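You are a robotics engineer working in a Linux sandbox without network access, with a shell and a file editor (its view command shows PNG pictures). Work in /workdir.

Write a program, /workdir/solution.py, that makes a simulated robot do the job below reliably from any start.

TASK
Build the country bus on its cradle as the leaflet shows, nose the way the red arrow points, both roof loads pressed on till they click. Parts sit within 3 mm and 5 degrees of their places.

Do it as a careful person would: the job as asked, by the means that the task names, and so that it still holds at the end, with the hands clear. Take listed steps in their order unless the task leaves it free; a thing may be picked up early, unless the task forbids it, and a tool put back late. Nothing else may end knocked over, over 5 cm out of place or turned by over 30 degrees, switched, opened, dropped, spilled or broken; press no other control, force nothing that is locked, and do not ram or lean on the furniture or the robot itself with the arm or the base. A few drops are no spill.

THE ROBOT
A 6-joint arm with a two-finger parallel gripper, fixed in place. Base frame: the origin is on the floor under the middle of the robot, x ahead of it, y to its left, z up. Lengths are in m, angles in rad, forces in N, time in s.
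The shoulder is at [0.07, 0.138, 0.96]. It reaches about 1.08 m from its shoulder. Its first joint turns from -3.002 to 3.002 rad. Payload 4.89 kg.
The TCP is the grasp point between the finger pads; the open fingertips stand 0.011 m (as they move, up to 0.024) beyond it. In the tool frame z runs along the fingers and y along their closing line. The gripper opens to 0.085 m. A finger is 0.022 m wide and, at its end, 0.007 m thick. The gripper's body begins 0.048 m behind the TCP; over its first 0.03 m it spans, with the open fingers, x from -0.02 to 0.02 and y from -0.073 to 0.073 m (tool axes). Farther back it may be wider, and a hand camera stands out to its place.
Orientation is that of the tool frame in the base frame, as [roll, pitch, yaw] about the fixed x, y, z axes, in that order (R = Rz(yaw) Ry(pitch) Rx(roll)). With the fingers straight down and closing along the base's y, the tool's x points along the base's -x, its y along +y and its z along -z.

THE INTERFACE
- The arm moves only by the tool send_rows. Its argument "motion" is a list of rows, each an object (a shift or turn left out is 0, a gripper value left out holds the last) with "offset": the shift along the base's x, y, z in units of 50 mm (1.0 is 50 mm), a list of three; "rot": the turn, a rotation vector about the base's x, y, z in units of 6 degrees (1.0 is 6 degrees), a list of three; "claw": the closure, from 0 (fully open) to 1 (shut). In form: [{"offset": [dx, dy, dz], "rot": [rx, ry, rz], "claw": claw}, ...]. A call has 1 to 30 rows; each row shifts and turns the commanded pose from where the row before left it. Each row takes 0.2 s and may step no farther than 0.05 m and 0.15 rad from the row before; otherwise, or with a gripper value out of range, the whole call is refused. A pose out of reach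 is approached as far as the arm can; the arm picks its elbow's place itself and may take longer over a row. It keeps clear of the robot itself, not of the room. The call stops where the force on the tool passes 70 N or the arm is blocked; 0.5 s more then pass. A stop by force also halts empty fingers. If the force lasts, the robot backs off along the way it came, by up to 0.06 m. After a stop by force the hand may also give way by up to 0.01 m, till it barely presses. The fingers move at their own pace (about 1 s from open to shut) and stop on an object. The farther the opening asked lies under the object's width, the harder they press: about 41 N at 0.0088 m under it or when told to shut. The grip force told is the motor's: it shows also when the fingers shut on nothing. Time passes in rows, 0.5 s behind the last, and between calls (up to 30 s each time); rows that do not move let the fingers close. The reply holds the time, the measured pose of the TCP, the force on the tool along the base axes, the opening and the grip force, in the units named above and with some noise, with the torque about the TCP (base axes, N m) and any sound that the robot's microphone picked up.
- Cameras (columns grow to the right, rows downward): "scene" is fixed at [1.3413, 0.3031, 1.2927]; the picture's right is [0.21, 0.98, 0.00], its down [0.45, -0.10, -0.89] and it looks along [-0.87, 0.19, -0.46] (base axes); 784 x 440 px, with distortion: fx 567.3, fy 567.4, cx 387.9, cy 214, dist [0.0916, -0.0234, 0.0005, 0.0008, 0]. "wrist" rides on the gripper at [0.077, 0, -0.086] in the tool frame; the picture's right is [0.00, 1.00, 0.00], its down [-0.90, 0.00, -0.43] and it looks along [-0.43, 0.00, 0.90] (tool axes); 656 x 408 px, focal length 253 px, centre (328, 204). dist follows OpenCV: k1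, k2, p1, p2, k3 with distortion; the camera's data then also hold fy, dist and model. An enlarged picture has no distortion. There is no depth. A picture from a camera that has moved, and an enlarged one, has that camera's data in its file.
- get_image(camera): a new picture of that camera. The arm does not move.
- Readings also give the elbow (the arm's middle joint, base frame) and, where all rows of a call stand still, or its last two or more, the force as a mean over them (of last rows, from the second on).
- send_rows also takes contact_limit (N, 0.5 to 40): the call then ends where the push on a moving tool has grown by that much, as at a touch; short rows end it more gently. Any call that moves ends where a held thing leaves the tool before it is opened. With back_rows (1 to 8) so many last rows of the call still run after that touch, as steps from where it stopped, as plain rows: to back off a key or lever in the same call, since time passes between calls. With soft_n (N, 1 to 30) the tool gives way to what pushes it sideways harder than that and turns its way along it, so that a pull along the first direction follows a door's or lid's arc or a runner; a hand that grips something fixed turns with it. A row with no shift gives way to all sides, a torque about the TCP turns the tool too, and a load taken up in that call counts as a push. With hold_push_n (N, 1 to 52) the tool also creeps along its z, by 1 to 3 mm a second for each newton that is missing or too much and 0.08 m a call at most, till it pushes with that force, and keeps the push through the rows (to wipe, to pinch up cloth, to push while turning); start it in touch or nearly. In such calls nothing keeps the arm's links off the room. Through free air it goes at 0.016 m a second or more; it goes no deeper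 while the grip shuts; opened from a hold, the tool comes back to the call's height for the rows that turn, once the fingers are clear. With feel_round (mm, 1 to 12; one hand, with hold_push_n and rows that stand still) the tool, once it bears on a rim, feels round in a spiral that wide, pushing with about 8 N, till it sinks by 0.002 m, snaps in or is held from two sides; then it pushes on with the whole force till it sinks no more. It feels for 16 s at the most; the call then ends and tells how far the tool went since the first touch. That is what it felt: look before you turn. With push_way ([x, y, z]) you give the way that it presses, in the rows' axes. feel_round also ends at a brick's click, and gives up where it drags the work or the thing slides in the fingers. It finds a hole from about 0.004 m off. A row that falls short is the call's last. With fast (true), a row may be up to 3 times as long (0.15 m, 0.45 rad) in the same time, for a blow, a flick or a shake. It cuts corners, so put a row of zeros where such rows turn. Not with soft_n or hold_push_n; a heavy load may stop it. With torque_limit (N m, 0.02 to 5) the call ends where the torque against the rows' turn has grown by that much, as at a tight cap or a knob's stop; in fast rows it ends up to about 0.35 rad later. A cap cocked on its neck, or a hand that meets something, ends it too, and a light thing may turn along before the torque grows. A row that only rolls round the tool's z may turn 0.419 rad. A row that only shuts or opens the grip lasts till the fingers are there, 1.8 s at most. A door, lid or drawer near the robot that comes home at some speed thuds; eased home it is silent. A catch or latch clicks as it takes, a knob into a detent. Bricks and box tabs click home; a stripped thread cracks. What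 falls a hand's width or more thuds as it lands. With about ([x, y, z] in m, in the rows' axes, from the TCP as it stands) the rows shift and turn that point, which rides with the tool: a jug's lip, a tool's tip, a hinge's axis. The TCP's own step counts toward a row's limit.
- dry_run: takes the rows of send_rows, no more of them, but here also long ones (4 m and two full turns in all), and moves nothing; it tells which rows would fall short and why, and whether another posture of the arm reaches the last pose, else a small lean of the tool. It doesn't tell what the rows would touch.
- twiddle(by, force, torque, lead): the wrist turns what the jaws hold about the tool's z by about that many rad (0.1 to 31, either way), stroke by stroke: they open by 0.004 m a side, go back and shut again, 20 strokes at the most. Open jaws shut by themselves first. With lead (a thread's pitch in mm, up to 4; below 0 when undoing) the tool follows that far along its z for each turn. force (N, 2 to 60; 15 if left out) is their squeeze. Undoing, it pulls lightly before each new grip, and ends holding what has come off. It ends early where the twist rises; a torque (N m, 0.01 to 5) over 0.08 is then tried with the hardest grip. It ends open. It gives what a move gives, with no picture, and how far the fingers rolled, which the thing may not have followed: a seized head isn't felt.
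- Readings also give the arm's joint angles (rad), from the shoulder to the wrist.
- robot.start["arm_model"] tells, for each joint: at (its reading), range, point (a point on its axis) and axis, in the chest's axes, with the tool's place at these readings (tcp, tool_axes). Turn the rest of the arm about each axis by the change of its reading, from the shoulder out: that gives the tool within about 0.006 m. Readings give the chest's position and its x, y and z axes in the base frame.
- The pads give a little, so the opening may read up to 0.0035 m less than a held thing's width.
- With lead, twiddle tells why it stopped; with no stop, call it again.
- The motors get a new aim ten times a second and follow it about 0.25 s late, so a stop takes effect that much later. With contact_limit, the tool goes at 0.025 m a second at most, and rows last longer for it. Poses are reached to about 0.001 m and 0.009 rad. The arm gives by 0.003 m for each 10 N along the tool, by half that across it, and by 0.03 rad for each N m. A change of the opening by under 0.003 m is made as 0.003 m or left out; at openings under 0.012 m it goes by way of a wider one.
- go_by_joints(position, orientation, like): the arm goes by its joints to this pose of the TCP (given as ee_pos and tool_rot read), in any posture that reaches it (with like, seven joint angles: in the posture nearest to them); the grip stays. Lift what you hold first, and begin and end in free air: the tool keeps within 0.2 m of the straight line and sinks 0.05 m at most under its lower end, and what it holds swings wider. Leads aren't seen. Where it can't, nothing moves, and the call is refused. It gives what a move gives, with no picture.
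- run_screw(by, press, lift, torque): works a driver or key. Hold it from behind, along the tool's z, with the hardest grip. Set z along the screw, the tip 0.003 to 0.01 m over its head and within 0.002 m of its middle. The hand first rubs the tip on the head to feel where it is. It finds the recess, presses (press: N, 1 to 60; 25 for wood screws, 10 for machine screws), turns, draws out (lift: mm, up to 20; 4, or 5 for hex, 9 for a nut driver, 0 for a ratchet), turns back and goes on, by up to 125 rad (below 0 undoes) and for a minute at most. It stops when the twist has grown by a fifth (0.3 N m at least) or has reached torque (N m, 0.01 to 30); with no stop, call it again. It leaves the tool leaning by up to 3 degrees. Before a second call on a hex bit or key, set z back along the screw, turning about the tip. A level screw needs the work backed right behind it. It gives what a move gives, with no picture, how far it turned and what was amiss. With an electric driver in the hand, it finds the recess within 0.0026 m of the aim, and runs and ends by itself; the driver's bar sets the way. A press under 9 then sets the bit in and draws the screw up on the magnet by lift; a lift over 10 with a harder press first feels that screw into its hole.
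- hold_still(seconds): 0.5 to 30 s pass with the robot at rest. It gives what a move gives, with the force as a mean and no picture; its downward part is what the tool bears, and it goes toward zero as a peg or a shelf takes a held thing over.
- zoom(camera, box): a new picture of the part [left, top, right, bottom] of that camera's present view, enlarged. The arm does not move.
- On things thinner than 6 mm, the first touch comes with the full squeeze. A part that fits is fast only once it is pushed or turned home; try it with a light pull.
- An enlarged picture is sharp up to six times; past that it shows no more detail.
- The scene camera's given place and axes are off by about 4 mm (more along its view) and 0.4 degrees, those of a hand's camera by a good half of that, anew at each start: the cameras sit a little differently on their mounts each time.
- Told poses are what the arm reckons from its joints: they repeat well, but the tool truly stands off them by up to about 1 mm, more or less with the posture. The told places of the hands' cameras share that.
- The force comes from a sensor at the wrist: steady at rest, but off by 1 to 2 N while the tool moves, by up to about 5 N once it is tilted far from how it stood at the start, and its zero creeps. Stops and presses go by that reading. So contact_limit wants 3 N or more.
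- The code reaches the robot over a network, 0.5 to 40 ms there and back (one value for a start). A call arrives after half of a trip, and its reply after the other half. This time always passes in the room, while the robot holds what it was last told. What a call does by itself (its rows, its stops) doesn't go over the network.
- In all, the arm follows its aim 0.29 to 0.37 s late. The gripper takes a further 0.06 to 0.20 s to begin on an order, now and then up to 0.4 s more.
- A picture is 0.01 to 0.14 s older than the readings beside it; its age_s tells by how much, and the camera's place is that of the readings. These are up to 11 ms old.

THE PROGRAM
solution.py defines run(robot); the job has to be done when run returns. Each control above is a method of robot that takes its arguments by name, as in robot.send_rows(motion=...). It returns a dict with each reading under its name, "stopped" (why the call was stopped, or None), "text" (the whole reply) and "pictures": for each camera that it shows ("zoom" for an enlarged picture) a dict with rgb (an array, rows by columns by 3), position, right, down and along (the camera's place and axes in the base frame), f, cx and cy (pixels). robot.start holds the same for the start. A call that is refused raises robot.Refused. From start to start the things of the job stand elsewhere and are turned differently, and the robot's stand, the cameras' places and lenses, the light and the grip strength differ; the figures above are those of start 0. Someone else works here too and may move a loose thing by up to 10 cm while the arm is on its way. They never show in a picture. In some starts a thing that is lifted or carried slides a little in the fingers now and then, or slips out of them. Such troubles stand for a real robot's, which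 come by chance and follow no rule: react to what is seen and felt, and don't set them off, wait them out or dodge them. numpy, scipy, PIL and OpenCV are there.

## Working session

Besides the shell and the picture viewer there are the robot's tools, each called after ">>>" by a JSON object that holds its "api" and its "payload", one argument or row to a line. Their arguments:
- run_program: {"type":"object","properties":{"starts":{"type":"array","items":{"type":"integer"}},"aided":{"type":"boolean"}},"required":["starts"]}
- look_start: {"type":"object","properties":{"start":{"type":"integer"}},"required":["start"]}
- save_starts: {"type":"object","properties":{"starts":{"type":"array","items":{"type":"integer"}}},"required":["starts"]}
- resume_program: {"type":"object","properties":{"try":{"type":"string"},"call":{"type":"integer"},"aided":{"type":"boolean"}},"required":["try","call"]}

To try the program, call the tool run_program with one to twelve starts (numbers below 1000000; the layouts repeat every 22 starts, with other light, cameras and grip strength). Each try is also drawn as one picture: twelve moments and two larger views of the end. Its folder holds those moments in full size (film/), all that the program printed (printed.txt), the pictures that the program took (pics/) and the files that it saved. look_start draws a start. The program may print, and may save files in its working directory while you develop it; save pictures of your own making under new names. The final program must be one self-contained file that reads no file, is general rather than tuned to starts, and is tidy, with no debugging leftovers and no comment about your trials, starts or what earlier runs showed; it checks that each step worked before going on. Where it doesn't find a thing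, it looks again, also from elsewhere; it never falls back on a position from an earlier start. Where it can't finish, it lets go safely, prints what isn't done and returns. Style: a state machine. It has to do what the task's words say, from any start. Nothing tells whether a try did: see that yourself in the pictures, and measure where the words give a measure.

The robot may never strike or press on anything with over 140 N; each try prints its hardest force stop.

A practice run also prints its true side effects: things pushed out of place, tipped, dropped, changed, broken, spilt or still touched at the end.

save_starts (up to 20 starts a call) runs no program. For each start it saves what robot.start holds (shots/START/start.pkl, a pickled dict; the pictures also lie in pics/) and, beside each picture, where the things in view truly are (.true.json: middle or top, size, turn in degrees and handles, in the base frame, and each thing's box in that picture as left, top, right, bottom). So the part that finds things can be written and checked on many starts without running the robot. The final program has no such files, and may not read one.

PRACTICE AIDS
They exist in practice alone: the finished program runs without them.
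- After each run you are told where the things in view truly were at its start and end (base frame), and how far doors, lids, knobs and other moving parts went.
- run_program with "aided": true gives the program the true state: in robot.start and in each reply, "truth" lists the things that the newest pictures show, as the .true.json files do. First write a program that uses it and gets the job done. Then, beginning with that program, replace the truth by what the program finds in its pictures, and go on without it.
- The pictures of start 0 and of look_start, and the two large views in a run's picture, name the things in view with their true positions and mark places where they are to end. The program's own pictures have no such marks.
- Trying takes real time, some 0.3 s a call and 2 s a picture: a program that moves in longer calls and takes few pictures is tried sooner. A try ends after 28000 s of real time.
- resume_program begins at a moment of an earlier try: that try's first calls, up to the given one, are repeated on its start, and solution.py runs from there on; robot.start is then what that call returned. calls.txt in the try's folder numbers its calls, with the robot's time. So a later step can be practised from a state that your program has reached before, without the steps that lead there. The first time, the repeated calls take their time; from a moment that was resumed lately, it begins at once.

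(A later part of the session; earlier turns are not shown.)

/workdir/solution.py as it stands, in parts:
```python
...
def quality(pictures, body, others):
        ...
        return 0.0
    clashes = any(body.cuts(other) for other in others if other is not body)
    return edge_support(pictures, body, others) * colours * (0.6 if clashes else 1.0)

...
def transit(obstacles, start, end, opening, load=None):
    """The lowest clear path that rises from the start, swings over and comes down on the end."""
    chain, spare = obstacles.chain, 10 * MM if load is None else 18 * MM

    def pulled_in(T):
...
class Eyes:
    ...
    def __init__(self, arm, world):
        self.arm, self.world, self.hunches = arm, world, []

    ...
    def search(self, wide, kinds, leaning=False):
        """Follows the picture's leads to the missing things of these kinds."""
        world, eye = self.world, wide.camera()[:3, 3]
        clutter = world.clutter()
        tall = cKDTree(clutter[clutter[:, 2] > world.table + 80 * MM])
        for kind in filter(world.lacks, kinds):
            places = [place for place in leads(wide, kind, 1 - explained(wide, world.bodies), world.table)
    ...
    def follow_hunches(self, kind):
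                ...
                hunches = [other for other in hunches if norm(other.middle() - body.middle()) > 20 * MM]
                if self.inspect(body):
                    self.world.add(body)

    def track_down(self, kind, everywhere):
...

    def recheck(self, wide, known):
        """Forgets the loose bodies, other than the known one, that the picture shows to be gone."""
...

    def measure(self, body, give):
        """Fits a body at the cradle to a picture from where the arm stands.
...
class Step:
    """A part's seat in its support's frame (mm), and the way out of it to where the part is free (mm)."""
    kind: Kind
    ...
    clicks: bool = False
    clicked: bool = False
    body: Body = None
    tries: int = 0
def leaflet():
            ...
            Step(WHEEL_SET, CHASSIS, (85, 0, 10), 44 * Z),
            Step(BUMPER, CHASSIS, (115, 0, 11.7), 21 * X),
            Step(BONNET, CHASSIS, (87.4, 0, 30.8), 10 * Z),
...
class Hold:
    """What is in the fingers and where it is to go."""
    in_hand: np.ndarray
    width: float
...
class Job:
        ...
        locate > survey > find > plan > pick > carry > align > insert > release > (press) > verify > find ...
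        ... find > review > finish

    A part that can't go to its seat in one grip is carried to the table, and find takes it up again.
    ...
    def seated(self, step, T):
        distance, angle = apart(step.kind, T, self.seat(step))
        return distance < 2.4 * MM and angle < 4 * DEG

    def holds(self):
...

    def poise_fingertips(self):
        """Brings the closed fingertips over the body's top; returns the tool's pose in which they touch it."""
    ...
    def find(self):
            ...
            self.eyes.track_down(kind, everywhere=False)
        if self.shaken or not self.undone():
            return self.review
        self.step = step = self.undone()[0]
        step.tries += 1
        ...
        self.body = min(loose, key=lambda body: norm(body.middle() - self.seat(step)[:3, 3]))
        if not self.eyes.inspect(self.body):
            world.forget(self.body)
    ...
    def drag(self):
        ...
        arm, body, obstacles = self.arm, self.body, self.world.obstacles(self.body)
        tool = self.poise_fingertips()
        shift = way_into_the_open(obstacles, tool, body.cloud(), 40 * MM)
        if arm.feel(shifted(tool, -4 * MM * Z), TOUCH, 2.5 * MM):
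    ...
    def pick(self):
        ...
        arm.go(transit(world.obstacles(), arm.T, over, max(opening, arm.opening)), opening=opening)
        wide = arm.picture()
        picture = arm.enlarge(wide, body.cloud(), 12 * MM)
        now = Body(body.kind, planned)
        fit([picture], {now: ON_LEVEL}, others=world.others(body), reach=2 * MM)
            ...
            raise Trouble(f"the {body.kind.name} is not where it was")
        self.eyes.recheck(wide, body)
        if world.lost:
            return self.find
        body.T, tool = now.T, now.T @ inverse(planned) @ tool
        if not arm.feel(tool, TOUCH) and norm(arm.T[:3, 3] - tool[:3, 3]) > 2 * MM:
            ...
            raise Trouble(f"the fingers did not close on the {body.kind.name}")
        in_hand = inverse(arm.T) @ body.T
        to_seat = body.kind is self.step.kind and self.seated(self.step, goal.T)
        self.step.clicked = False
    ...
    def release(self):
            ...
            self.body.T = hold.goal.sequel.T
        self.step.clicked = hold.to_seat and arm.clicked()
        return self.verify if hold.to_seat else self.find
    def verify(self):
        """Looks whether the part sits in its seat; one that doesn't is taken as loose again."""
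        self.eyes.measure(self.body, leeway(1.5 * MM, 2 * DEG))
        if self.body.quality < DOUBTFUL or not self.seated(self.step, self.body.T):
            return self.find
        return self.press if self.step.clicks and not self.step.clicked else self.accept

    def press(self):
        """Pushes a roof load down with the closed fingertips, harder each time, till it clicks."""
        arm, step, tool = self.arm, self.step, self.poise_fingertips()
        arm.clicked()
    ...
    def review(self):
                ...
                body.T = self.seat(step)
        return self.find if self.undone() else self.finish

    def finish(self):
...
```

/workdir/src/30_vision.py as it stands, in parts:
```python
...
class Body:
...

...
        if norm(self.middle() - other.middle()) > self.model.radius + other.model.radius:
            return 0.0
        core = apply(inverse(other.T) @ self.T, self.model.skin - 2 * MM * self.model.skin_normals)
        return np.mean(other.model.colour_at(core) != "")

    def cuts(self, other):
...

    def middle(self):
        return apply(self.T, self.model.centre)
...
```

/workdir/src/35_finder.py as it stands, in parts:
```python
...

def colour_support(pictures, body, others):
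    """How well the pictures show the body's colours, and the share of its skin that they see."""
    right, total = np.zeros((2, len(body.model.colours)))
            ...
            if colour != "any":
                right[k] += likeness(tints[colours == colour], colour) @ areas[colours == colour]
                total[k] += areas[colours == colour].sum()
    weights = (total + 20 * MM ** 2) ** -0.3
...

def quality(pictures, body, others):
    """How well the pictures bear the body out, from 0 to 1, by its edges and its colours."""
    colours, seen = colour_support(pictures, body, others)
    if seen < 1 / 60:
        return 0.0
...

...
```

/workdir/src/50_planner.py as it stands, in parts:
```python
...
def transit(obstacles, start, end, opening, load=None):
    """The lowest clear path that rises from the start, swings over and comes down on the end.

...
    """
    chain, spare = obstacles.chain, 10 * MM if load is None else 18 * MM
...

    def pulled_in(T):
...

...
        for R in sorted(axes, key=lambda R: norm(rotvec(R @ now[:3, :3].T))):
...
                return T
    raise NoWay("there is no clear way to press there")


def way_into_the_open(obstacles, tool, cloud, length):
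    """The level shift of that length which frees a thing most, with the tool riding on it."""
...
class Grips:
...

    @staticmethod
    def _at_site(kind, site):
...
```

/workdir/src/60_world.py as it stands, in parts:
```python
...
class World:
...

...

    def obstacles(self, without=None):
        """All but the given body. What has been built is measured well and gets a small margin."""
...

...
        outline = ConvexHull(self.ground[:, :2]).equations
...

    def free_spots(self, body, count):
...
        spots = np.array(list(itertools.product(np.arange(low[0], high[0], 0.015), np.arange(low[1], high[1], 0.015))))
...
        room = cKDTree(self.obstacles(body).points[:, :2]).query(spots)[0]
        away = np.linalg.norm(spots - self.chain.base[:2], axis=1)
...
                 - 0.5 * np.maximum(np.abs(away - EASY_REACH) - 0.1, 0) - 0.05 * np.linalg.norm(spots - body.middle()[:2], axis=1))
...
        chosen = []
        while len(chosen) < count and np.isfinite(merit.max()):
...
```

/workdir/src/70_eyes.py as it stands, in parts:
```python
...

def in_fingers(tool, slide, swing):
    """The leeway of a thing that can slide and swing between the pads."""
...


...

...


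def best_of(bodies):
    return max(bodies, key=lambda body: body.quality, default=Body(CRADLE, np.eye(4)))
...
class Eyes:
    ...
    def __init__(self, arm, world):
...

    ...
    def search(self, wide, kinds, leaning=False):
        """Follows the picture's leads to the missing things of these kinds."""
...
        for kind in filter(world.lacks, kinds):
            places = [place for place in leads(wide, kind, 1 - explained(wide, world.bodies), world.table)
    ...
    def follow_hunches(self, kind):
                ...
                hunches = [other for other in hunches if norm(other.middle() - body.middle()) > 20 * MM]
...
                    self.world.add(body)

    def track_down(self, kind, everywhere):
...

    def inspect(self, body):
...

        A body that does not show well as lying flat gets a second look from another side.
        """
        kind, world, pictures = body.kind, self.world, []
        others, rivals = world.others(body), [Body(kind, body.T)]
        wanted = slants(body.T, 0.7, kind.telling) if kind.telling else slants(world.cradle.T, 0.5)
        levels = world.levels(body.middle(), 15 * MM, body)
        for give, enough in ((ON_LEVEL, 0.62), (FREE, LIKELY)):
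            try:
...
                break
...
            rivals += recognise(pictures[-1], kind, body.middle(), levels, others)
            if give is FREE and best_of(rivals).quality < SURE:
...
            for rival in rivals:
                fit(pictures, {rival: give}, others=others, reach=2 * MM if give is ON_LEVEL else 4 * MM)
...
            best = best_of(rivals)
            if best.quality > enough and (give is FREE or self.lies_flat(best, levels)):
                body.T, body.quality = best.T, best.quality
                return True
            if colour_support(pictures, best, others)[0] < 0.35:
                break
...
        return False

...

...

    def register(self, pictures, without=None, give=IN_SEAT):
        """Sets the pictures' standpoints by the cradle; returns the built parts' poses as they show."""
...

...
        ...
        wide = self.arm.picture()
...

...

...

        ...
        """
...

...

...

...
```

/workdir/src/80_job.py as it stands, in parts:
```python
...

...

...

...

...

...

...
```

```bash
cd /workdir; cat > tmp/e1.py <<'E'
exec(open('/workdir/tmp/ed.py').read())
# ---- vision: graded clash
between(30,'    def cuts(self, other):','    def middle(self):','''    def share_in(self, other):
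        """How much of this body lies well inside the other."""
        if norm(self.middle() - other.middle()) > self.model.radius + other.model.radius:
            return 0.0
        core = apply(inverse(other.T) @ self.T, self.model.skin - 2 * MM * self.model.skin_normals)
        return np.mean(other.model.colour_at(core) != "")

    def cuts(self, other):
        return self.share_in(other) > 0.05

''')
sub(35,'''    clashes = any(body.cuts(other) for other in others if other is not body)
    return edge_support(pictures, body, others) * colours * (0.6 if clashes else 1.0)''',
'''    clash = max((body.share_in(other) for other in others if other is not body), default=0.0)
    return edge_support(pictures, body, others) * colours * np.interp(clash, [0.03, 0.07, 0.4], [1, 0.6, 0])''')

# ---- planner: fingertips that push any way, and transits that stay off the table
between(50,'def fingertips_on(','def way_into_the_open','''def fingertips_on(obstacles, now, point, way):
    """A clear tool pose in which the closed fingertips touch the point, to push it that way."""
    downward = way[2] < -0.5
    ahead = unit((point - obstacles.chain.base) * [1, 1, 0]) if downward else way
    corners = np.array(list(itertools.product((-11 * MM, 11 * MM), (-7 * MM, 7 * MM), [tip_reach(0)])))
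    for lean in np.array([0, 8, 16, 24, 36, 48] if downward else [25, 15, 35, 8, 45]) * DEG:
        axes = [turn(np.cross(ahead, Z) * lean) @ align(X, ahead) @ turn(Z * yaw * DEG) @ DOWN
                for yaw in range(0, 360, 15 if downward else 45)]
        for R in sorted(axes, key=lambda R: norm(rotvec(R @ now[:3, :3].T))):
            tips = corners @ R.T
            T = pose(point - tips[tips @ way > (tips @ way).max() - 3.5 * MM].mean(0), R)
            ends = np.array([T, shifted(T, -15 * MM * way), shifted(T, 40 * MM * Z - 15 * MM * way)])
            if obstacles.chain.solve(ends)[1].min() > 0.1 and min(obstacles.gap(end, 0) for end in ends) > 3 * MM:
                return T
    raise NoWay("there is no clear way to press there")


''')
sub(50,'''    """The lowest clear path that rises from the start, swings over and comes down on the end."""
    chain, spare = obstacles.chain, 10 * MM if load is None else 18 * MM
''','''    """The lowest clear path that rises from the start, swings over and comes down on the end.

    A long one stays high enough to pass over a loose part that is not where it is thought to be.
    """
    chain, spare = obstacles.chain, 10 * MM if load is None else 18 * MM
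    if norm((end - start)[:2, 3]) > 50 * MM:
        obstacles = copy.copy(obstacles)
        obstacles.table += 40 * MM
''')

# ---- world
sub(60,'''    def obstacles(self, without=None):''','''    def tall_clutter(self):
        """A search tree of the clutter that stands higher than any part."""
        clutter = self.clutter()
        tops = cKDTree(clutter[clutter[:, 2] > self.table + 80 * MM, :2])
        return cKDTree(clutter[tops.query(clutter[:, :2])[0] < MM])

    def obstacles(self, without=None):''')
between(60,'    def free_spots(self, body, count):','        chosen = []','''    def within_table(self, places):
        """How far the places lie inside the part of the table on which things have been seen."""
        outline = ConvexHull(self.ground[:, :2]).equations
        return -(places[:, :2] @ outline[:, :2].T + outline[:, 2]).max(1)

    def free_spots(self, body, count):
        """The roomiest places on the table that are in easy reach."""
        low, high, radius = self.ground.min(0), self.ground.max(0), body.model.radius
        spots = np.array(list(itertools.product(np.arange(low[0], high[0], 0.015), np.arange(low[1], high[1], 0.015))))
        within_table = self.within_table(spots)
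        room = cKDTree(self.obstacles(body).points[:, :2]).query(spots)[0]
        away = np.linalg.norm(spots - self.chain.base[:2], axis=1)
        merit = (np.minimum(room - radius, 0.09) + 0.3 * np.minimum(within_table - radius, 0.02)
                 - 0.5 * np.maximum(np.abs(away - EASY_REACH) - 0.1, 0) - 0.05 * np.linalg.norm(spots - body.middle()[:2], axis=1))
        merit[(room < min(radius, 35 * MM)) | (within_table < min(radius, 35 * MM) / 2)] = -np.inf
''')

# ---- eyes
sub(70,'''def in_fingers(tool, slide, swing):
    """The leeway of a thing that can slide and swing between the pads."""
    return leeway([slide, 0.6 * MM, slide], [0.5 * DEG, swing, 0.5 * DEG], tool)
''','''def in_fingers(tool, slide, swing):
    """The leeway of a thing that can slide and swing between the pads."""
    return leeway([slide, 0.5 * MM, slide], [0.4 * DEG, swing, 0.4 * DEG], tool)
''')
sub(70,'''def best_of(bodies):''','''def open_views(body, others, ways):
    """Those directions of sight from which the others hide least of the body."""
    skin, normals, shares = apply(body.T, body.model.skin[::5]), body.model.skin_normals[::5] @ body.T[:3, :3].T, []
    for way in ways:
        points = skin[normals @ way < 0]
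        hidden = [hidden_by(other.model.solids, other.T, body.middle() - 0.2 * way, points) for other in others
                  if norm(other.middle() - body.middle()) < other.model.radius + 0.15]
        shares.append(1 - np.mean(np.any(hidden, 0)))
    return [way for way, share in zip(ways, shares) if share >= 0.8 * max(shares)]


def best_of(bodies):''')
sub(70,'self.arm, self.world, self.hunches = arm, world, []','self.arm, self.world, self.hunches, self.last_look = arm, world, [], None')
sub(70,'''        world, eye = self.world, wide.camera()[:3, 3]
        clutter = world.clutter()
        tall = cKDTree(clutter[clutter[:, 2] > world.table + 80 * MM])
''','''        world, eye, tall = self.world, wide.camera()[:3, 3], self.world.tall_clutter()
''')
sub(70,'''                if self.inspect(body):
                    self.world.add(body)
''','''                if self.inspect(body) and (body.quality > SURE or self.world.tall_clutter().query(body.middle())[0] > 40 * MM):
                    self.world.add(body)
''')
between(70,'    def inspect(self, body):','    @staticmethod','''    def inspect(self, body):
        """Takes a close look at a body and corrects its pose; tells whether it is there.

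        A body that does not show well as lying flat gets a second look from another side.
        """
        kind, world, pictures = body.kind, self.world, []
        others, rivals = world.others(body), [Body(kind, body.T)]
        wanted = slants(body.T, 0.7, kind.telling) if kind.telling else slants(world.cradle.T, 0.5)
        levels = world.levels(body.middle(), 15 * MM, body)
        for give, enough in ((ON_LEVEL, 0.62), (FREE, LIKELY)):
            try:
                self.last_look = self.look_at(body.middle(), 0.17 + 0.8 * kind.model.radius,
                                              open_views(body, others, wanted), kind.model.radius + 10 * MM)
            except NoWay:
                break
            pictures.append(self.arm.enlarge(self.last_look, body.cloud(), 20 * MM))
            rivals += recognise(pictures[-1], kind, body.middle(), levels, others)
            if give is FREE and best_of(rivals).quality < SURE:
                rivals += recognise_leaning(pictures[-1], kind, body.middle(), levels[:3], others)
            for rival in rivals:
                fit(pictures, {rival: give}, others=others, reach=2 * MM if give is ON_LEVEL else 4 * MM)
                sunk = rival.cloud()[:, 2].min() < world.table - 4 * MM
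                rival.quality = quality(pictures, rival, others) * (0.6 if sunk else 1)
            best = best_of(rivals)
            if best.quality > enough and (give is FREE or self.lies_flat(best, levels)):
                body.T, body.quality = best.T, best.quality
                return True
            if colour_support(pictures, best, others)[0] < 0.35:
                break
            sight = unit(body.middle() - self.last_look.camera()[:3, 3])
            wanted = [way for way in slants(world.cradle.T, 0.6, [T[:3, 0] for T in turns(Z, 8)])
                      if np.cos(55 * DEG) < way @ sight < np.cos(30 * DEG)] or wanted
        return False

    def confirm(self, body):
        """Inspects a loose body; one that is not there is looked for round about. Tells whether it was there."""
        there = self.inspect(body)
        if not there:
            self.world.forget(body)
            self.track_down(body.kind, everywhere=False)
        return there

''')
between(70,'    def recheck(self, wide, known):','    def register(','''    def missed(self):
        """The loose bodies that the last close look should have shown, and did not."""
        world, eye, clutter = self.world, self.last_look.camera()[:3, 3], cKDTree(self.world.clutter())
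        near = [body for body in world.loose() if norm(body.middle() - eye) < 0.4
                and clutter.query(np.linspace(eye, body.middle(), 40))[0].min() > 15 * MM + body.model.radius / 2]
        supports = {body: colour_support([self.last_look], body, world.bodies) for body in near}
        return [body for body, (colours, seen) in supports.items() if seen > 0.12 and colours < 0.3]

''')
between(70,'    def measure(self, body, give):','    def look_over_bus','''    def look_from_here(self, body):
        """A picture from where the arm stands, its part that shows the body, and the built parts' poses."""
        wide = self.arm.picture()
        picture = self.arm.enlarge(wide, body.cloud(), 18 * MM)
        return wide, picture, self.register([wide, picture], body)

    def measure(self, body):
        """Fits a body that has just been put in its seat."""
        picture = self.look_from_here(body)[1]
        fit([picture], {body: leeway(0.7 * MM, DEG)}, others=self.world.bodies, reach=2 * MM)
        body.quality = quality([picture], body, self.world.bodies)

    def measure_held(self, body, slides):
        """Fits the body in the fingers, which comes at the pose in which it was gripped.

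        It may have slid in one of the given directions, or swung; that counts only where it shows better.
        """
        tool, others, gripped = self.arm.T, self.world.others(body), body.T
        wide, picture, built = self.look_from_here(body)

        def rival(view, slide, swing):
            start = shifted(tool @ pose(R=turn(Y * swing * DEG)) @ inverse(tool) @ gripped, slide * MM)
            moved = Body(body.kind, start)
            give = in_fingers(tool, 3 * MM, 6 * DEG) if swing else in_fingers(tool, 0.4 * MM, 0.6 * DEG)
            fit([view], {moved: give}, others=others, reach=(3.5 if swing else 1.5) * MM)
            moved.quality = quality([view], moved, others)
            oddness = 0.2 if swing else 0.03 * slide.any() + 0.04 * norm(moved.middle() - apply(start, body.model.centre)) / MM
            return moved.quality - oddness, moved

        rivals = [rival(picture, np.zeros(3), 0)]
        rivals += [rival(picture, way * length, 0) for way in slides for length in (2, 3.5, 5, 7, 9, 12, 15)]
        for view, swings in ((picture, (5, 13)), (wide, (25, 40, 60, 85))):
            if max(merit for merit, _ in rivals) < LIKELY:
                rivals += [rival(view, slides[-1] * length, side * swing)
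                           for swing in swings for side in (-1, 1) for length in (0, 7)]
        best = max(rivals, key=lambda item: item[0])[1]
        body.T, body.quality = best.T, best.quality
        return built

''')

# ---- job
sub(80,'''    """A part's seat in its support's frame (mm), and the way out of it to where the part is free (mm)."""''',
'''    """A part's seat in its support's frame (mm), and the way out of it to where the part is free (mm).

    A part that clicks is pressed on at once; one that creeps out of its seat is pushed home last of all.
    """''')
sub(80,'''    clicked: bool = False
''','''    creeps: bool = False
    pressed: bool = False
''')
sub(80,'Step(BUMPER, CHASSIS, (115, 0, 11.7), 21 * X)','Step(BUMPER, CHASSIS, (115, 0, 11.2), 21 * X, creeps=True)')
between(80,'    in_hand: np.ndarray','    def tool(self','''    gripped: np.ndarray
    down: np.ndarray
    width: float
    goal: Stance
    target: np.ndarray
    to_seat: bool
    fumbles: int = 0

    def __post_init__(self):
        self.in_hand = self.gripped

    def slides(self, tool):
        """The ways in which the part may have slid: down as it was picked up, and down as it is held now."""
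        first, last = tool[:3, :3] @ self.down, -way_out(tool)
        return [unit(first + last)] if first @ last > np.cos(12 * DEG) else [first, unit(first + last), last]

''')
sub(80,'''    """What is in the fingers and where it is to go."""''','''    """What is in the fingers and where it is to go. The pose and the way down at the grip are in the tool frame."""''')
sub(80,'''        ... find > review > finish
''','''        ... find > snug > review > finish
''')
sub(80,'''        return distance < 2.4 * MM and angle < 4 * DEG
''','''        return distance < 5 * MM and angle < 12 * DEG if step.creeps else distance < 2.4 * MM and angle < 4 * DEG
''')
between(80,'    def poise_fingertips(self):','    # -------- getting to know','''    def poise_fingertips(self, way):
        """Brings the closed fingertips before the body, to push it that way; returns the tool's pose at the touch."""
        arm, cloud = self.arm, self.body.cloud()
        front = cloud[cloud @ way < (cloud @ way).min() + 0.5 * MM]
        tool = fingertips_on(self.world.obstacles(self.body), arm.T, front.mean(0), way)
        ready = shifted(tool, -15 * MM * way)
        over = hover(self.world.obstacles(), ready, Z, 0.0)
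        arm.go(transit(self.world.obstacles(), arm.T, over, arm.opening), opening=0.0)
        arm.set_opening(0.0)
        if not arm.feel(ready, TOUCH):
            raise Trouble(f"the fingertips met something on their way to the {self.body.kind.name}")
        return tool

    def stops(self, grips, on_edge=False):
        """Stances on free parts of the table, where the body can be left and taken anew."""
        kind, world, stops = self.body.kind, self.world, []
        for rank, spot in enumerate(world.free_spots(self.body, 2 if on_edge else 3)):
            obstacles = world.obstacles(self.body).near(np.r_[spot, 0])
            plan_view = cKDTree(obstacles.points[:, :2])
            for T in resting_poses(kind, spot, world.table, 30 * DEG):
                footprint = apply(T, kind.model.cloud[::5])[:, :2]
                if plan_view.query(footprint)[0].min() < 6 * MM or world.within_table(footprint).min() < -40 * MM:
                    continue
                rest = Stance(grips, T, obstacles, 5 * MM * Z, 0.2 * rank + kind.wobble(T))
                stops.append(rest)
                for brink, fall in brinks(kind, T) if on_edge else ():
                    cost = rest.cost + kind.wobble(T) + 1.5 + fall / (15 * MM)
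                    stops.append(Stance(grips, brink, obstacles, 5 * MM * Z, cost, rest))
        return [stop for stop in stops if np.isfinite(stop.best.min())]

''')
sub(80,'''        if self.shaken or not self.undone():
            return self.review
''','''        if self.shaken:
            return self.review
        if not self.undone():
            return self.snug
''')
between(80,'        if not self.eyes.inspect(self.body):','    def plan(self):','''        if not self.eyes.confirm(self.body):
            return self.find
        for body in self.eyes.missed():
            if body is not self.body:
                self.eyes.confirm(body)
        if self.seated(step, self.body.T):
            return self.press if step.clicks and not step.pressed else self.accept
        return self.plan

''')
sub(80,'''        tool = self.poise_fingertips()
        shift =''','''        tool = self.poise_fingertips(-Z)
        shift =''')
sub(80,'''        wide = arm.picture()
        picture = arm.enlarge(wide, body.cloud(), 12 * MM)
''','''        picture = arm.enlarge(arm.picture(), body.cloud(), 12 * MM)
''')
sub(80,'''        self.eyes.recheck(wide, body)
        if world.lost:
            return self.find
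''','')
between(80,'        in_hand = inverse(arm.T) @ body.T\n        to_seat','        arm.go([shifted(arm.T, start.standoff','''        gripped, down = inverse(arm.T) @ body.T, -way_out(arm.T) @ arm.T[:3, :3]
        to_seat = body.kind is self.step.kind and self.seated(self.step, goal.T)
        self.hold = Hold(gripped, down, width, goal, goal.tool(grip)[0] @ gripped, to_seat)
        self.step.pressed = False
''')
sub(80,'''            body.T = arm.T @ hold.in_hand
            built = self.eyes.measure_held(body)
''','''            body.T = arm.T @ hold.gripped
            built = self.eyes.measure_held(body, hold.slides(arm.T))
''')
sub(80,'''            if not arm.feel(above if aside else ready, TOUCH):
                raise''','''            if not arm.feel(above if aside else ready, TOUCH):
                if self.holds() and not (hold.to_seat or aside):
                    return self.release
                raise''')
between(80,'    def insert(self):','        self.shaken = True','''    def insert(self):
        """Moves the part home by feel, and lets go only where it has come to its depth."""
        arm, body, hold = self.arm, self.body, self.hold
        out = unit(hold.goal.standoff)
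        arm.clicked()
        for limit, enough in ((TOUCH, 2 * MM if self.step.clicks else 1.2 * MM), (2 * TOUCH, 4 * MM)):
            arm.feel(hold.tool(-out * (2 * MM if out[2] > 0.5 else 0.8 * MM)), limit, 2.5 * MM)
            body.T = arm.T @ hold.in_hand
            if not (self.holds() and hold.to_seat) or (body.T - hold.target)[:3, 3] @ out < enough:
                return self.release
''')
sub(80,'self.step.clicked = hold.to_seat and arm.clicked()','self.step.pressed = hold.to_seat and self.step.clicks and arm.clicked()')
sub(80,'self.eyes.measure(self.body, leeway(1.5 * MM, 2 * DEG))','self.eyes.measure(self.body)')
sub(80,'self.step.clicks and not self.step.clicked else','self.step.clicks and not self.step.pressed else')
between(80,'        arm, step, tool = self.arm, self.step, self.poise_fingertips()','            raise Trouble(f"the {self.body.kind.name} has not clicked")','''        arm, step, tool = self.arm, self.step, self.poise_fingertips(-Z)
        arm.clicked()
        for limit in (15, 28, 40):
            arm.feel(shifted(tool, -25 * MM * Z), limit, 2.5 * MM)
            step.pressed = arm.clicked()
            if step.pressed:
                break
        else:
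            arm.send([{}] * 15, hold_push_n=52)
            step.pressed = arm.clicked()
        arm.go([shifted(tool, 30 * MM * Z)], pace=0.012)
        if not step.pressed:
''')
sub(80,'''    def review(self):''','''    def snug(self):
        """Pushes what may have crept out of its seat home again, lightly, with the closed fingertips."""
        arm = self.arm
        for step in self.steps:
            if step.creeps and not step.pressed:
                self.body, step.pressed, way = step.body, True, -unit(self.standoff(step))
                tool = self.poise_fingertips(way)
                touched = not arm.feel(shifted(tool, 4 * MM * way), 4.0, 1.5 * MM)
                proud = (tool - arm.T)[:3, 3] @ way
                back = shifted(tool, -15 * MM * way)
                arm.go([back, hover(self.world.obstacles(), back, Z, 0.0)], pace=0.012)
                if not touched or proud > 2.5 * MM:
                    print(f"The {step.kind.name} does not feel home.")
        return self.review

    def review(self):''')
sub(80,"        return self.find if self.undone() else self.finish\n","""        last = not self.undone() and all(step.pressed for step in self.steps if step.creeps)
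        return self.finish if last else self.find
""")
E
python tmp/e1.py; sed -n '/^def align/,/^$/p;/^def hidden_by/,/^$/p' src/10_geometry.py; grep -n "clicked\b" src/80_job.py
```

```text
def align(a, b):
    """The smallest rotation that takes direction a to direction b."""
    axis = np.cross(a, b)
    if np.linalg.norm(axis) < 1e-9:
        axis = np.cross(a, X if abs(a[0]) < 0.9 else Y)
    return turn(unit(axis) * np.arccos(np.clip(np.dot(a, b), -1, 1)))

def hidden_by(solids, T, eye, points):
    """Which of the points the solids, standing at pose T, hide from the eye."""
    back = inverse(T)
    eye, points = apply(back, eye), apply(back, points)
    rays = unit(points - eye)
    hidden = np.zeros(len(points), bool)
    for solid in solids:
        to = solid.centre - eye
        near = np.flatnonzero((to @ to - (rays @ to) ** 2 < solid.radius ** 2) & ~hidden)
        if len(near):
            hidden[near] = solid.hides(eye, points[near])
    return hidden
318:        arm.clicked()
338:        self.step.pressed = hold.to_seat and self.step.clicks and arm.clicked()
351:        arm.clicked()
354:            step.pressed = arm.clicked()
359:            step.pressed = arm.clicked()
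362:            raise Trouble(f"the {self.body.kind.name} has not clicked")
```

```bash
cd /workdir; cat > tmp/e2.py <<'E'
exec(open('/workdir/tmp/ed.py').read())
between(80,'    def snug(self):','    def review(self):','''    def snug(self):
        """Pushes what may have crept out of its seat home again, lightly, with the closed fingertips."""
        arm = self.arm
        for step in self.steps:
            if step.creeps and self.troubles.count(self.snug) < 3:
                self.body, way = step.body, -unit(self.standoff(step))
                tool = self.poise_fingertips(way)
                touched = not arm.feel(shifted(tool, 5 * MM * way), 4.0 + 3 * self.troubles.count(self.snug), 1.5 * MM)
                proud, back = (tool - arm.T)[:3, 3] @ way, shifted(tool, -15 * MM * way)
                arm.go([back, hover(self.world.obstacles(), back, Z, 0.0)], pace=0.012)
                if not touched or proud > 2.5 * MM:
                    raise Trouble(f"the {step.kind.name} does not feel home")
        return self.review

''')
sub(80,"""        last = not self.undone() and all(step.pressed for step in self.steps if step.creeps)
        return self.finish if last else self.find
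""","        return self.find if self.undone() else self.finish\n")
f='/workdir/src/80_job.py'; s=open(f).read().replace('step.pressed','step.clicked').replace('    pressed: bool = False','    clicked: bool = False').replace('hold.to_seat and self.step.clicks and arm.clicked()','hold.to_seat and arm.clicked()'); open(f,'w').write(s)
E
python tmp/e2.py
cat > tmp/t12.py <<'E'
# replay held snapshots with the new measure_held; optional synthetic slides
exec(open('/workdir/tmp/lib.py').read())
KN={k.name:k for k in KIT+[CRADLE,RACK]}
class FA:
    def __init__(s,d):
        s.T,s.opening,s.mount,s.p=d['T'],d['opening'],d['mount'],[dict(p,rgb=cv2.imdecode(p['rgb'],1)) for _,_,p in d['pics']]; s.kw=[k for _,k,_ in d['pics']]
    def picture(s): return Picture(s.p[0],Shot(s.mount,[Body(HandShape.at(s.opening),s.T)]))
    def enlarge(s,wide,pts,m):
        pic=Picture(s.p[1],wide.shot); l,t,r,b=np.round(s.kw[1]['box']).astype(int)
        pic.grey=wide.grey*pic.rgb.mean((0,1))/np.maximum(wide.rgb[t:b,l:r].mean((0,1)),1); return pic
def load(f):
    d=pickle.load(open(f,'rb')); w=World(None)
    w.bodies=[Body(KN[n],T) for n,T,q in d['bodies']]; w.built=[w.bodies[i] for i in d['built']]; w.cradle=w.bodies[0]
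    return d,w,Eyes(FA(d),w),w.bodies[d['body']]
if __name__=='__main__':
  rows=[]
  fs=sorted(glob.glob('runs/015_start10*/snap/*_held.pkl'))[int(sys.argv[1])::int(sys.argv[2])]
  for f in fs:
    out=''
    for s in (0,3,6):
        d,w,e,b=load(f); T=d['T']; dn=-way_out(T); true=T@d['ih']; b.T=shifted(true,-dn*s*MM)
        e.measure_held(b,[dn]); x=difference(inverse(T)@b.T,d['ih']); mid=(apply(inverse(T)@b.T,b.model.centre)-apply(d['ih'],b.model.centre))/MM
        out+=f' | q{b.quality:.2f} {mid[0]:5.1f} {mid[1]:4.1f} {mid[2]:5.1f} r{x[4]/DEG:5.1f}'
    print(f[12:17],f[-13:-9],f'{d["kind"]:11s} w{d["opening"]*1e3:2.0f}',out,flush=True)
E
export OMP_NUM_THREADS=1; ls runs/015_start10*/snap/*_held.pkl | wc -l; (python tmp/t12.py 0 6 > tmp/o1.txt & python tmp/t12.py 3 6 > tmp/o2.txt; wait); sort tmp/o1.txt tmp/o2.txt
```

```text
148
rt100 0162 chassis     w35  | q0.71   0.2 -0.1  -0.1 r -0.2 | q0.71   0.2 -0.1   0.1 r -0.1 | q0.71   0.1 -0.1  -0.4 r -0.3
rt100 0187 wheel set   w58  | q0.71  -0.0 -0.2   0.1 r  0.0 | q0.71  -0.1 -0.2   0.2 r  0.0 | q0.71  -0.2 -0.2   0.2 r  0.0
rt100 0252 bumper      w56  | q0.57   0.2 -0.1  -0.0 r -0.3 | q0.59   0.1 -0.1   0.3 r -0.0 | q0.59  -0.1 -0.0   0.7 r  0.3
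rt100 0292 bonnet      w40  | q0.77   0.3 -0.1  -0.0 r -0.1 | q0.77   0.2 -0.1   0.1 r -0.2 | q0.74   0.4 -0.1  -0.4 r -0.2
rt101 0218 bench       w 6  | q0.68   0.0  0.0  -0.1 r  0.0 | q0.77   0.4  0.1  -1.0 r -0.2 | q0.77   0.4  0.1  -1.0 r -0.2
rt101 0250 bench       w 6  | q0.77  -0.3 -0.9  -0.2 r  0.1 | q0.75  -0.5 -0.9   0.3 r  0.3 | q0.74  -0.6 -0.9   0.7 r  0.4
rt101 0271 chassis     w31  | q0.62  -0.0 -0.1   0.3 r -0.1 | q0.62  -0.0 -0.1   0.5 r -0.1 | q0.62  -0.0 -0.1   0.8 r -0.1
rt101 0343 wheel set   w58  | q0.67   0.0  0.0   0.2 r -0.0 | q0.67  -0.1  0.0   0.3 r -0.0 | q0.67   0.1  0.1   0.5 r -0.0
rt101 0378 wheel set   w58  | q0.66   0.8 -0.1   0.2 r  0.0 | q0.65   0.7 -0.1   0.3 r  0.0 | q0.65   0.6 -0.1   0.4 r  0.0
rt101 0417 bumper      w56  | q0.60   0.2  0.0   0.1 r  0.1 | q0.56  -0.2 -0.1   0.5 r  0.2 | q0.58   0.7  0.2  -0.6 r -0.2
rt101 0441 bonnet      w40  | q0.72  -0.1  0.1  -0.1 r  0.0 | q0.74   0.0  0.1  -0.5 r -0.0 | q0.74   0.0  0.1  -0.5 r -0.0
rt101 0544 bumper      w56  | q0.38  -0.2 -0.2  -0.3 r  0.2 | q0.40  -0.3 -0.2  -0.1 r  0.4 | q0.40  -0.7 -0.4   0.4 r  0.5
rt101 0557 bumper      w56  | q0.24  -0.3 -0.2  -0.1 r  0.0 | q0.24  -0.4 -0.3   0.2 r  0.2 | q0.23   0.2 -0.0  -0.8 r -0.2
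rt101 0570 bumper      w56  | q0.27  -0.2 -0.3  -0.1 r  0.0 | q0.27  -0.4 -0.4   0.2 r  0.2 | q0.26   0.2 -0.1  -0.7 r -0.2
rt101 0606 bumper      w56  | q0.80  -0.8 -0.2   1.4 r  0.1 | q0.80  -0.8 -0.2   1.4 r  0.1 | q0.77  -0.3 -0.3   0.7 r -0.0
rt102 0218 wheel set   w39  | q0.68  -0.2  1.2   0.0 r  0.0 | q0.68  -0.3  1.2   0.2 r  0.1 | q0.68  -0.3  1.2   0.4 r  0.1
rt102 0268 wheel set   w58  | q0.64   0.5 -0.4   0.2 r  0.0 | q0.65   0.5 -0.4   0.3 r  0.0 | q0.64   0.4 -0.4   0.4 r  0.0
rt102 0333 bonnet      w40  | q0.74   0.3  0.2  -0.3 r -0.1 | q0.73   0.2  0.2  -0.0 r -0.0 | q0.72   0.4  0.2  -0.6 r -0.1
rt102 0403 bumper      w56  | q0.29  -0.3 -0.3  -0.1 r  0.1 | q0.29  -0.4 -0.3   0.1 r  0.3 | q0.28   0.0 -0.2  -0.6 r -0.1
rt102 0416 bumper      w56  | q0.36  -0.3 -0.5  -0.2 r  0.2 | q0.35  -0.4 -0.5   0.0 r  0.3 | q0.27  -0.1 -0.5  -0.8 r -0.2
rt102 0452 bumper      w56  | q0.40  -0.3 -0.6  -0.3 r  0.3 | q0.40  -0.0 -0.7  -0.8 r  0.0 | q0.42  -0.5 -0.6   0.3 r  0.7
rt102 0465 bumper      w56  | q0.38  -0.1 -0.7  -0.2 r  0.3 | q0.39   0.1 -0.7  -0.6 r  0.0 | q0.39   0.1 -0.7  -0.6 r  0.0
rt102 0507 bumper      w56  | q0.35  -0.7 -0.7  -0.4 r  0.5 | q0.39  -0.2 -1.0  -1.0 r  0.2 | q0.39  -0.2 -1.0  -1.0 r  0.2
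rt102 0534 body        w58  | q0.60  -0.2 -1.2  -0.0 r -0.3 | q0.60  -0.2 -0.6   0.3 r -0.3 | q0.60  -0.2 -0.6   0.3 r -0.3
rt102 0594 bench       w46  | q0.76  -1.3  0.2   1.1 r -0.0 | q0.76  -1.3  0.2   1.1 r -0.0 | q0.75  -0.8  0.0   0.3 r  0.3
rt102 0615 bench       w 6  | q0.70   0.1 -0.3  -0.1 r  0.2 | q0.71  -0.0 -0.3   0.3 r  0.2 | q0.74  -0.2 -0.3   0.7 r  0.3
rt102 0641 bench       w 6  | q0.73   0.2 -0.3  -0.1 r  0.0 | q0.71   0.0 -0.3   0.3 r  0.1 | q0.71  -0.2 -0.3   0.7 r  0.2
rt102 0654 bench       w 6  | q0.72   0.4 -0.4   0.0 r -0.0 | q0.74   0.2 -0.4   0.4 r  0.1 | q0.73   0.1 -0.4   0.8 r  0.1
rt102 0667 bench       w 6  | q0.70   0.2 -0.4  -0.1 r  0.0 | q0.67   1.1 -0.4  -2.7 r -0.6 | q0.70  -0.1 -0.4   0.7 r  0.2
rt102 0680 bench       w 6  | q0.61   0.1 -0.4   0.1 r -0.1 | q0.60  -0.0 -0.4   0.5 r -0.1 | q0.60  -0.2 -0.4   0.9 r -0.1
rt102 0718 bench       w 6  | q0.75   0.1 -1.1  -0.0 r  0.0 | q0.75  -0.0 -1.1   0.4 r  0.1 | q0.67  -0.2 -1.0   0.8 r  0.2
rt102 0741 bench       w 6  | q0.65  -0.4  0.0   1.7 r  0.1 | q0.65  -0.4  0.0   1.7 r  0.1 | q0.66  -0.1 -0.0   0.9 r  0.0
rt102 0750 bench       w 6  | q0.58  -1.1  0.4   1.7 r  0.3 | q0.71  -0.5  0.2   0.3 r  0.3 | q0.69  -0.6  0.3   0.8 r  0.2
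rt102 0763 bench       w 6  | q0.57  -1.1  0.3   1.6 r  0.3 | q0.67  -0.5  0.1   0.3 r  0.3 | q0.67  -0.7  0.2   0.8 r  0.2
rt102 0780 bench       w 6  | q0.64  -1.1  0.6   1.6 r  0.3 | q0.68  -0.5  0.5   0.3 r  0.2 | q0.70  -0.7  0.5   0.8 r  0.2
rt102 0892 sack        w36  | q0.50  -0.2 -0.9  -0.1 r  0.1 | q0.50  -0.3 -0.9   0.2 r  0.3 | q0.50  -0.5 -0.9   0.4 r  0.4
rt103 0145 chassis     w35  | q0.66  -0.1  0.1   0.4 r -0.4 | q0.66  -0.1  0.1   0.6 r -0.3 | q0.66  -0.1  0.1   0.7 r -0.2
rt103 0233 wheel set   w58  | q0.72   0.0 -0.8   0.4 r -0.0 | q0.72  -0.1 -0.8   0.5 r -0.0 | q0.73  -0.1 -0.8   0.6 r -0.0
rt103 0283 tail board  w46  | q0.80  -1.3 -0.3   4.2 r -1.6 | q0.79  -1.7 -0.2   4.8 r -1.4 | q0.79  -1.7 -0.2   4.8 r -1.4
rt103 0319 bumper      w56  | q0.63   0.4  0.0   0.3 r  0.2 | q0.61   0.1  0.1   0.7 r  0.3 | q0.60  -0.2  0.2   1.1 r  0.3
rt103 0342 bonnet      w40  | q0.73  -0.0 -0.1   4.8 r -0.6 | q0.71   0.1 -0.1   4.4 r -0.6 | q0.70   0.3 -0.1   4.0 r -0.6
rt103 0432 bumper      w56  | q0.40  -0.5 -0.5  -0.3 r  0.2 | q0.44  -0.0 -0.7  -1.0 r -0.0 | q0.44  -0.0 -0.7  -1.0 r -0.0
rt103 0506 bench       w46  | q0.76   0.2 -0.3   0.4 r  0.3 | q0.76   0.7 -0.3  -0.2 r  0.7 | q0.76   0.7 -0.3  -0.2 r  0.7
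rt103 0579 bumper      w56  | q0.35  -0.5 -0.2  -0.1 r  0.1 | q0.35  -0.6 -0.2   0.2 r  0.2 | q0.36  -0.7 -0.2   0.4 r  0.4
rt103 0607 bench       w46  | q0.61   0.7 -0.2   1.4 r  0.5 | q0.61   0.7 -0.2   1.4 r  0.5 | q0.61   0.8 -0.2   0.9 r -0.1
rt103 0676 tail board  w46  | q0.70   0.2  0.2  -0.2 r  0.1 | q0.77   0.3  0.2  -0.2 r  0.1 | q0.76   0.3  0.2  -0.2 r  0.1
rt103 0739 windscreen  w12  | q0.88  -0.1  0.0   0.0 r  0.1 | q0.84  -0.5  0.0   0.3 r  0.0 | q0.82  -0.7  0.0   0.6 r  0.0
rt103 0762 spare wheel w31  | q0.76   0.2 -0.3  -0.1 r  0.3 | q0.75  -0.0 -0.3   0.2 r  0.4 | q0.75   0.5 -0.3  -0.7 r  0.0
rt103 0799 sack        w33  | q0.77  -0.0 -0.9  -0.3 r  0.1 | q0.78   1.0 -0.8  -2.2 r -0.7 | q0.79   0.3 -0.9  -1.0 r -0.2
rt103 0829 churn       w26  | q0.37  -0.5  0.9  -0.5 r -0.4 | q0.42  -2.0  0.9   0.5 r  0.6 | q0.41  -0.9  0.9  -0.2 r -0.1
```

```bash
cd /workdir; cat > tmp/t13.py <<'E'
import sys; sys.argv=['x']; __name__='m'
exec(open('/workdir/tmp/t12.py').read())
from show import sheet
ims=[]
for f in ['runs/015_start101/snap/0557_held.pkl','runs/015_start102/snap/0403_held.pkl','runs/015_start103/snap/0829_held.pkl']:
    d,w,e,b=load(f); T=d['T']; b.T=T@d['ih']; e.measure_held(b,[-way_out(T)])
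    wide,pic,_=e.look_from_here(b); o=w.others(b)
    print(colour_support([pic],b,o),edge_support([pic],b,o),[round(b.share_in(x),2) for x in o if b.share_in(x)])
    im=pic.rgb[:,:,::-1].copy(); m=Match(pic,b,o,MM)
    for u,ff in zip(pic.project(m.points)[0]-0.5,m.found()): cv2.circle(im,tuple(int(round(a*8)) for a in u),8,(0,255,0) if ff>0.4 else (0,0,255),-1,cv2.LINE_AA,3)
    ims.append(np.ascontiguousarray(im[::-1,::-1]))
sheet(ims,'/workdir/tmp/a.png',3,560)
E
python tmp/t13.py
```

```text
(0.2961791739942929, np.float64(0.24976696279300206)) 0.811670467373151 []
(0.40559425017314626, np.float64(0.17942562826787187)) 0.7257704989399993 []
(0.4603519686543095, np.float64(0.18432040064270708)) 0.8138392473877009 []
```

View /workdir/tmp/a.png

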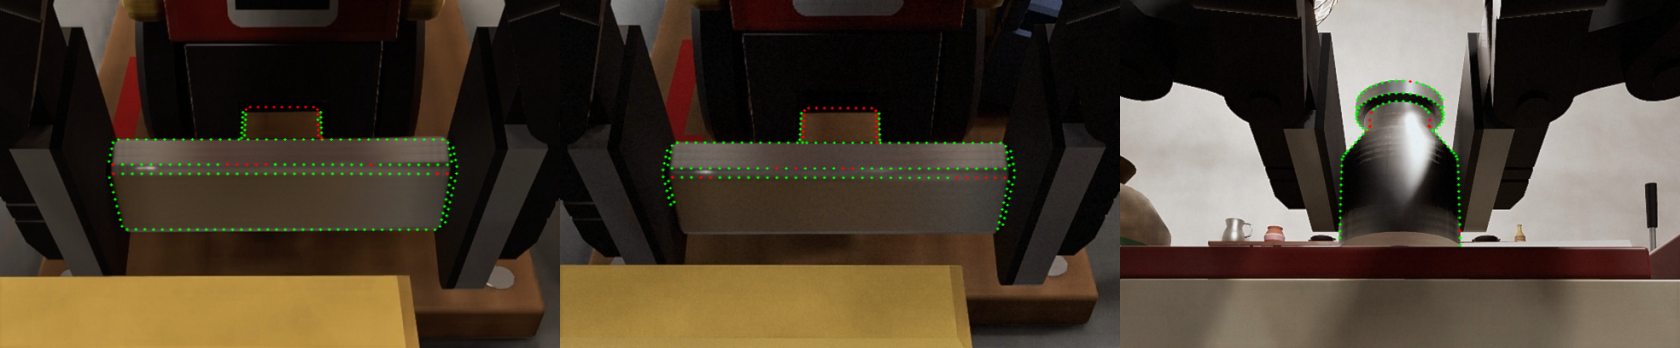

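```bash
cd /workdir; python - <<'E'
import re,glob,collections,numpy as np
D=collections.defaultdict(list)
for f in glob.glob('runs/015*/log.txt'):
    for l in open(f):
        m=re.search(r'  review ([a-z ]+) \[(.*)\] col ([\d.]+) q ([\d.]+)',l)
        if m: D[m[1]].append([float(m[3]),float(m[4])]+[float(x) for x in m[2].split()])
np.set_printoptions(precision=2,suppress=True,linewidth=200)
for k,v in D.items():
    v=np.array(v); print(f'{k:12s}',len(v),'col min/med',v[:,0].min(),np.median(v[:,0]),'q min/med',v[:,1].min(),np.median(v[:,1]),'med',np.median(v[:,2:],0),'max',np.abs(v[:,2:]).max(0))
E
```

```text
chassis      10 col min/med 0.87 0.9 q min/med 0.71 0.74 med [-0.21  0.09 -0.08  0.04  0.08 -0.1 ] max [0.69 0.62 0.2  0.25 0.2  0.3 ]
wheel set    32 col min/med 0.66 0.73 q min/med 0.42 0.49 med [-0.24 -0.17 -0.4  -0.26  0.    0.27] max [1.16 1.16 0.69 0.62 0.   1.48]
bumper       11 col min/med 0.64 0.74 q min/med 0.28 0.35 med [ 1.32  0.23 -0.38 -1.14  2.06 -0.27] max [2.02 0.85 1.05 1.53 2.71 3.68]
bonnet       13 col min/med 0.92 0.93 q min/med 0.72 0.75 med [-0.89  0.59 -0.21  0.06  0.01  0.18] max [1.54 1.43 0.31 0.17 0.16 0.67]
body         9 col min/med 0.65 0.89 q min/med 0.43 0.63 med [ 0.13 -0.05  0.08 -0.2   0.08  0.01] max [0.71 1.11 0.25 0.33 0.14 0.23]
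bench        9 col min/med 0.52 0.77 q min/med 0.32 0.53 med [ 0.39 -0.15 -0.29  0.35  0.24  0.25] max [0.98 2.37 1.04 1.75 0.76 2.31]
tail board   2 col min/med 0.55 0.7250000000000001 q min/med 0.47 0.63 med [ 0.68 -0.32 -0.29  0.2  -0.26 -0.01] max [0.7  0.97 0.31 0.34 0.57 0.02]
windscreen   1 col min/med 0.63 0.63 q min/med 0.49 0.49 med [ 0.32 -0.07 -0.43  0.27  0.16 -0.09] max [0.32 0.07 0.43 0.27 0.16 0.09]
roof         1 col min/med 0.89 0.89 q min/med 0.75 0.75 med [-0.07  0.26 -0.46  0.03  0.14 -0.47] max [0.07 0.26 0.46 0.03 0.14 0.47]
sack         1 col min/med 0.83 0.83 q min/med 0.7 0.7 med [-0.07  0.53  0.48 -0.17  0.29  0.  ] max [0.07 0.53 0.48 0.17 0.29 0.  ]
churn        1 col min/med 0.44 0.44 q min/med 0.35 0.35 med [ 0.02 -0.02 -0.28 -0.04  0.14  0.  ] max [0.02 0.02 0.28 0.04 0.14 0.  ]
```

```bash
cd /workdir; cat > tmp/e3.py <<'E'
exec(open('/workdir/tmp/ed.py').read())
sub(35,'''def colour_support(pictures, body, others):
    """How well the pictures show the body's colours, and the share of its skin that they see."""''',
'''def colour_support(pictures, body, others, expected=False):
    """How well the pictures show the body's colours, and the share of its skin that they see.

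    Silver mirrors what is near it, so on a body that is expected to be there it may take any colour.
    """''')
sub(35,'''                right[k] += likeness(tints[colours == colour], colour) @ areas[colours == colour]
''','''                least = 0.75 if expected and colour == "silver" else 0.0
                right[k] += likeness(tints[colours == colour], colour).clip(least) @ areas[colours == colour]
''')
sub(35,'def quality(pictures, body, others):','def quality(pictures, body, others, expected=False):')
sub(35,'    colours, seen = colour_support(pictures, body, others)\n    if seen','    colours, seen = colour_support(pictures, body, others, expected)\n    if seen')
sub(70,'rival.quality = quality(pictures, rival, others) * (0.6 if sunk else 1)','rival.quality = quality(pictures, rival, others, body in world.bodies) * (0.6 if sunk else 1)')
sub(70,'body.quality = quality([picture], body, self.world.bodies)','body.quality = quality([picture], body, self.world.bodies, True)')
sub(70,'moved.quality = quality([view], moved, others)','moved.quality = quality([view], moved, others, True)')
sub(70,'"""Each built part that shows from three sides, with its likeness as it shows and the match of its colours."""','"""Looks at the bus from three sides; returns each built part that is in sight, with how it shows."""')
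between(70,'            colours, seen = colour_support(pictures, sight, world.others(body))','        return shown','''            sight.quality = quality(pictures, sight, world.others(body), True)
            if colour_support(pictures, sight, world.others(body))[1] > 0.1:
                shown.append((body, sight))
''')
sub(80,'for body, sight, colours in self.eyes','for body, sight in self.eyes')
sub(80,'elif not found and colours < 0.3:','elif not found and sight.quality < DOUBTFUL:')
sub(80,'''        distance, angle = apart(body.kind, now.T, planned)
        if distance > 3 * MM or angle > 5 * DEG or quality([picture], now, world.others(body)) < 0.5 * body.quality:''',
'''        distance, angle = apart(body.kind, now.T, planned)
        if distance > 3 * MM or angle > 5 * DEG or quality([picture], now, world.others(body), True) < 0.5 * body.quality:''')
f='/workdir/tmp/dev.py'; s=open(f).read()
s=s.replace("for b,s,col in r:","for b,s in r:").replace("f'col {col:.2f} q {s.quality:.2f}'","f'q {s.quality:.2f}'").replace("[s for b,s,_ in r]","[s for b,s in r]").replace("lower drag'.split()","lower drag snug'.split()")
s=s.replace("_INJECT=0.45","_INJECT=0.0").replace("        if name=='carry': _S['drop']=False\n","        if name=='carry': _S['drop']=False\n        if name=='snug': x=str(_S.get('felt'))\n")
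s=s.replace("def run(robot):","_of=Arm.feel\ndef _feel(self,T,limit,pace=5*MM):\n    r=_of(self,T,limit,pace); _S['felt']=(r,(T-self.T)[:3,3]*1e3); return r\nArm.feel=_feel\ndef run(robot):")
open(f,'w').write(s)
E
python tmp/e3.py; ./build.sh tmp/dev.py; python -c "import solution"
```

```text
2576 solution.py
```

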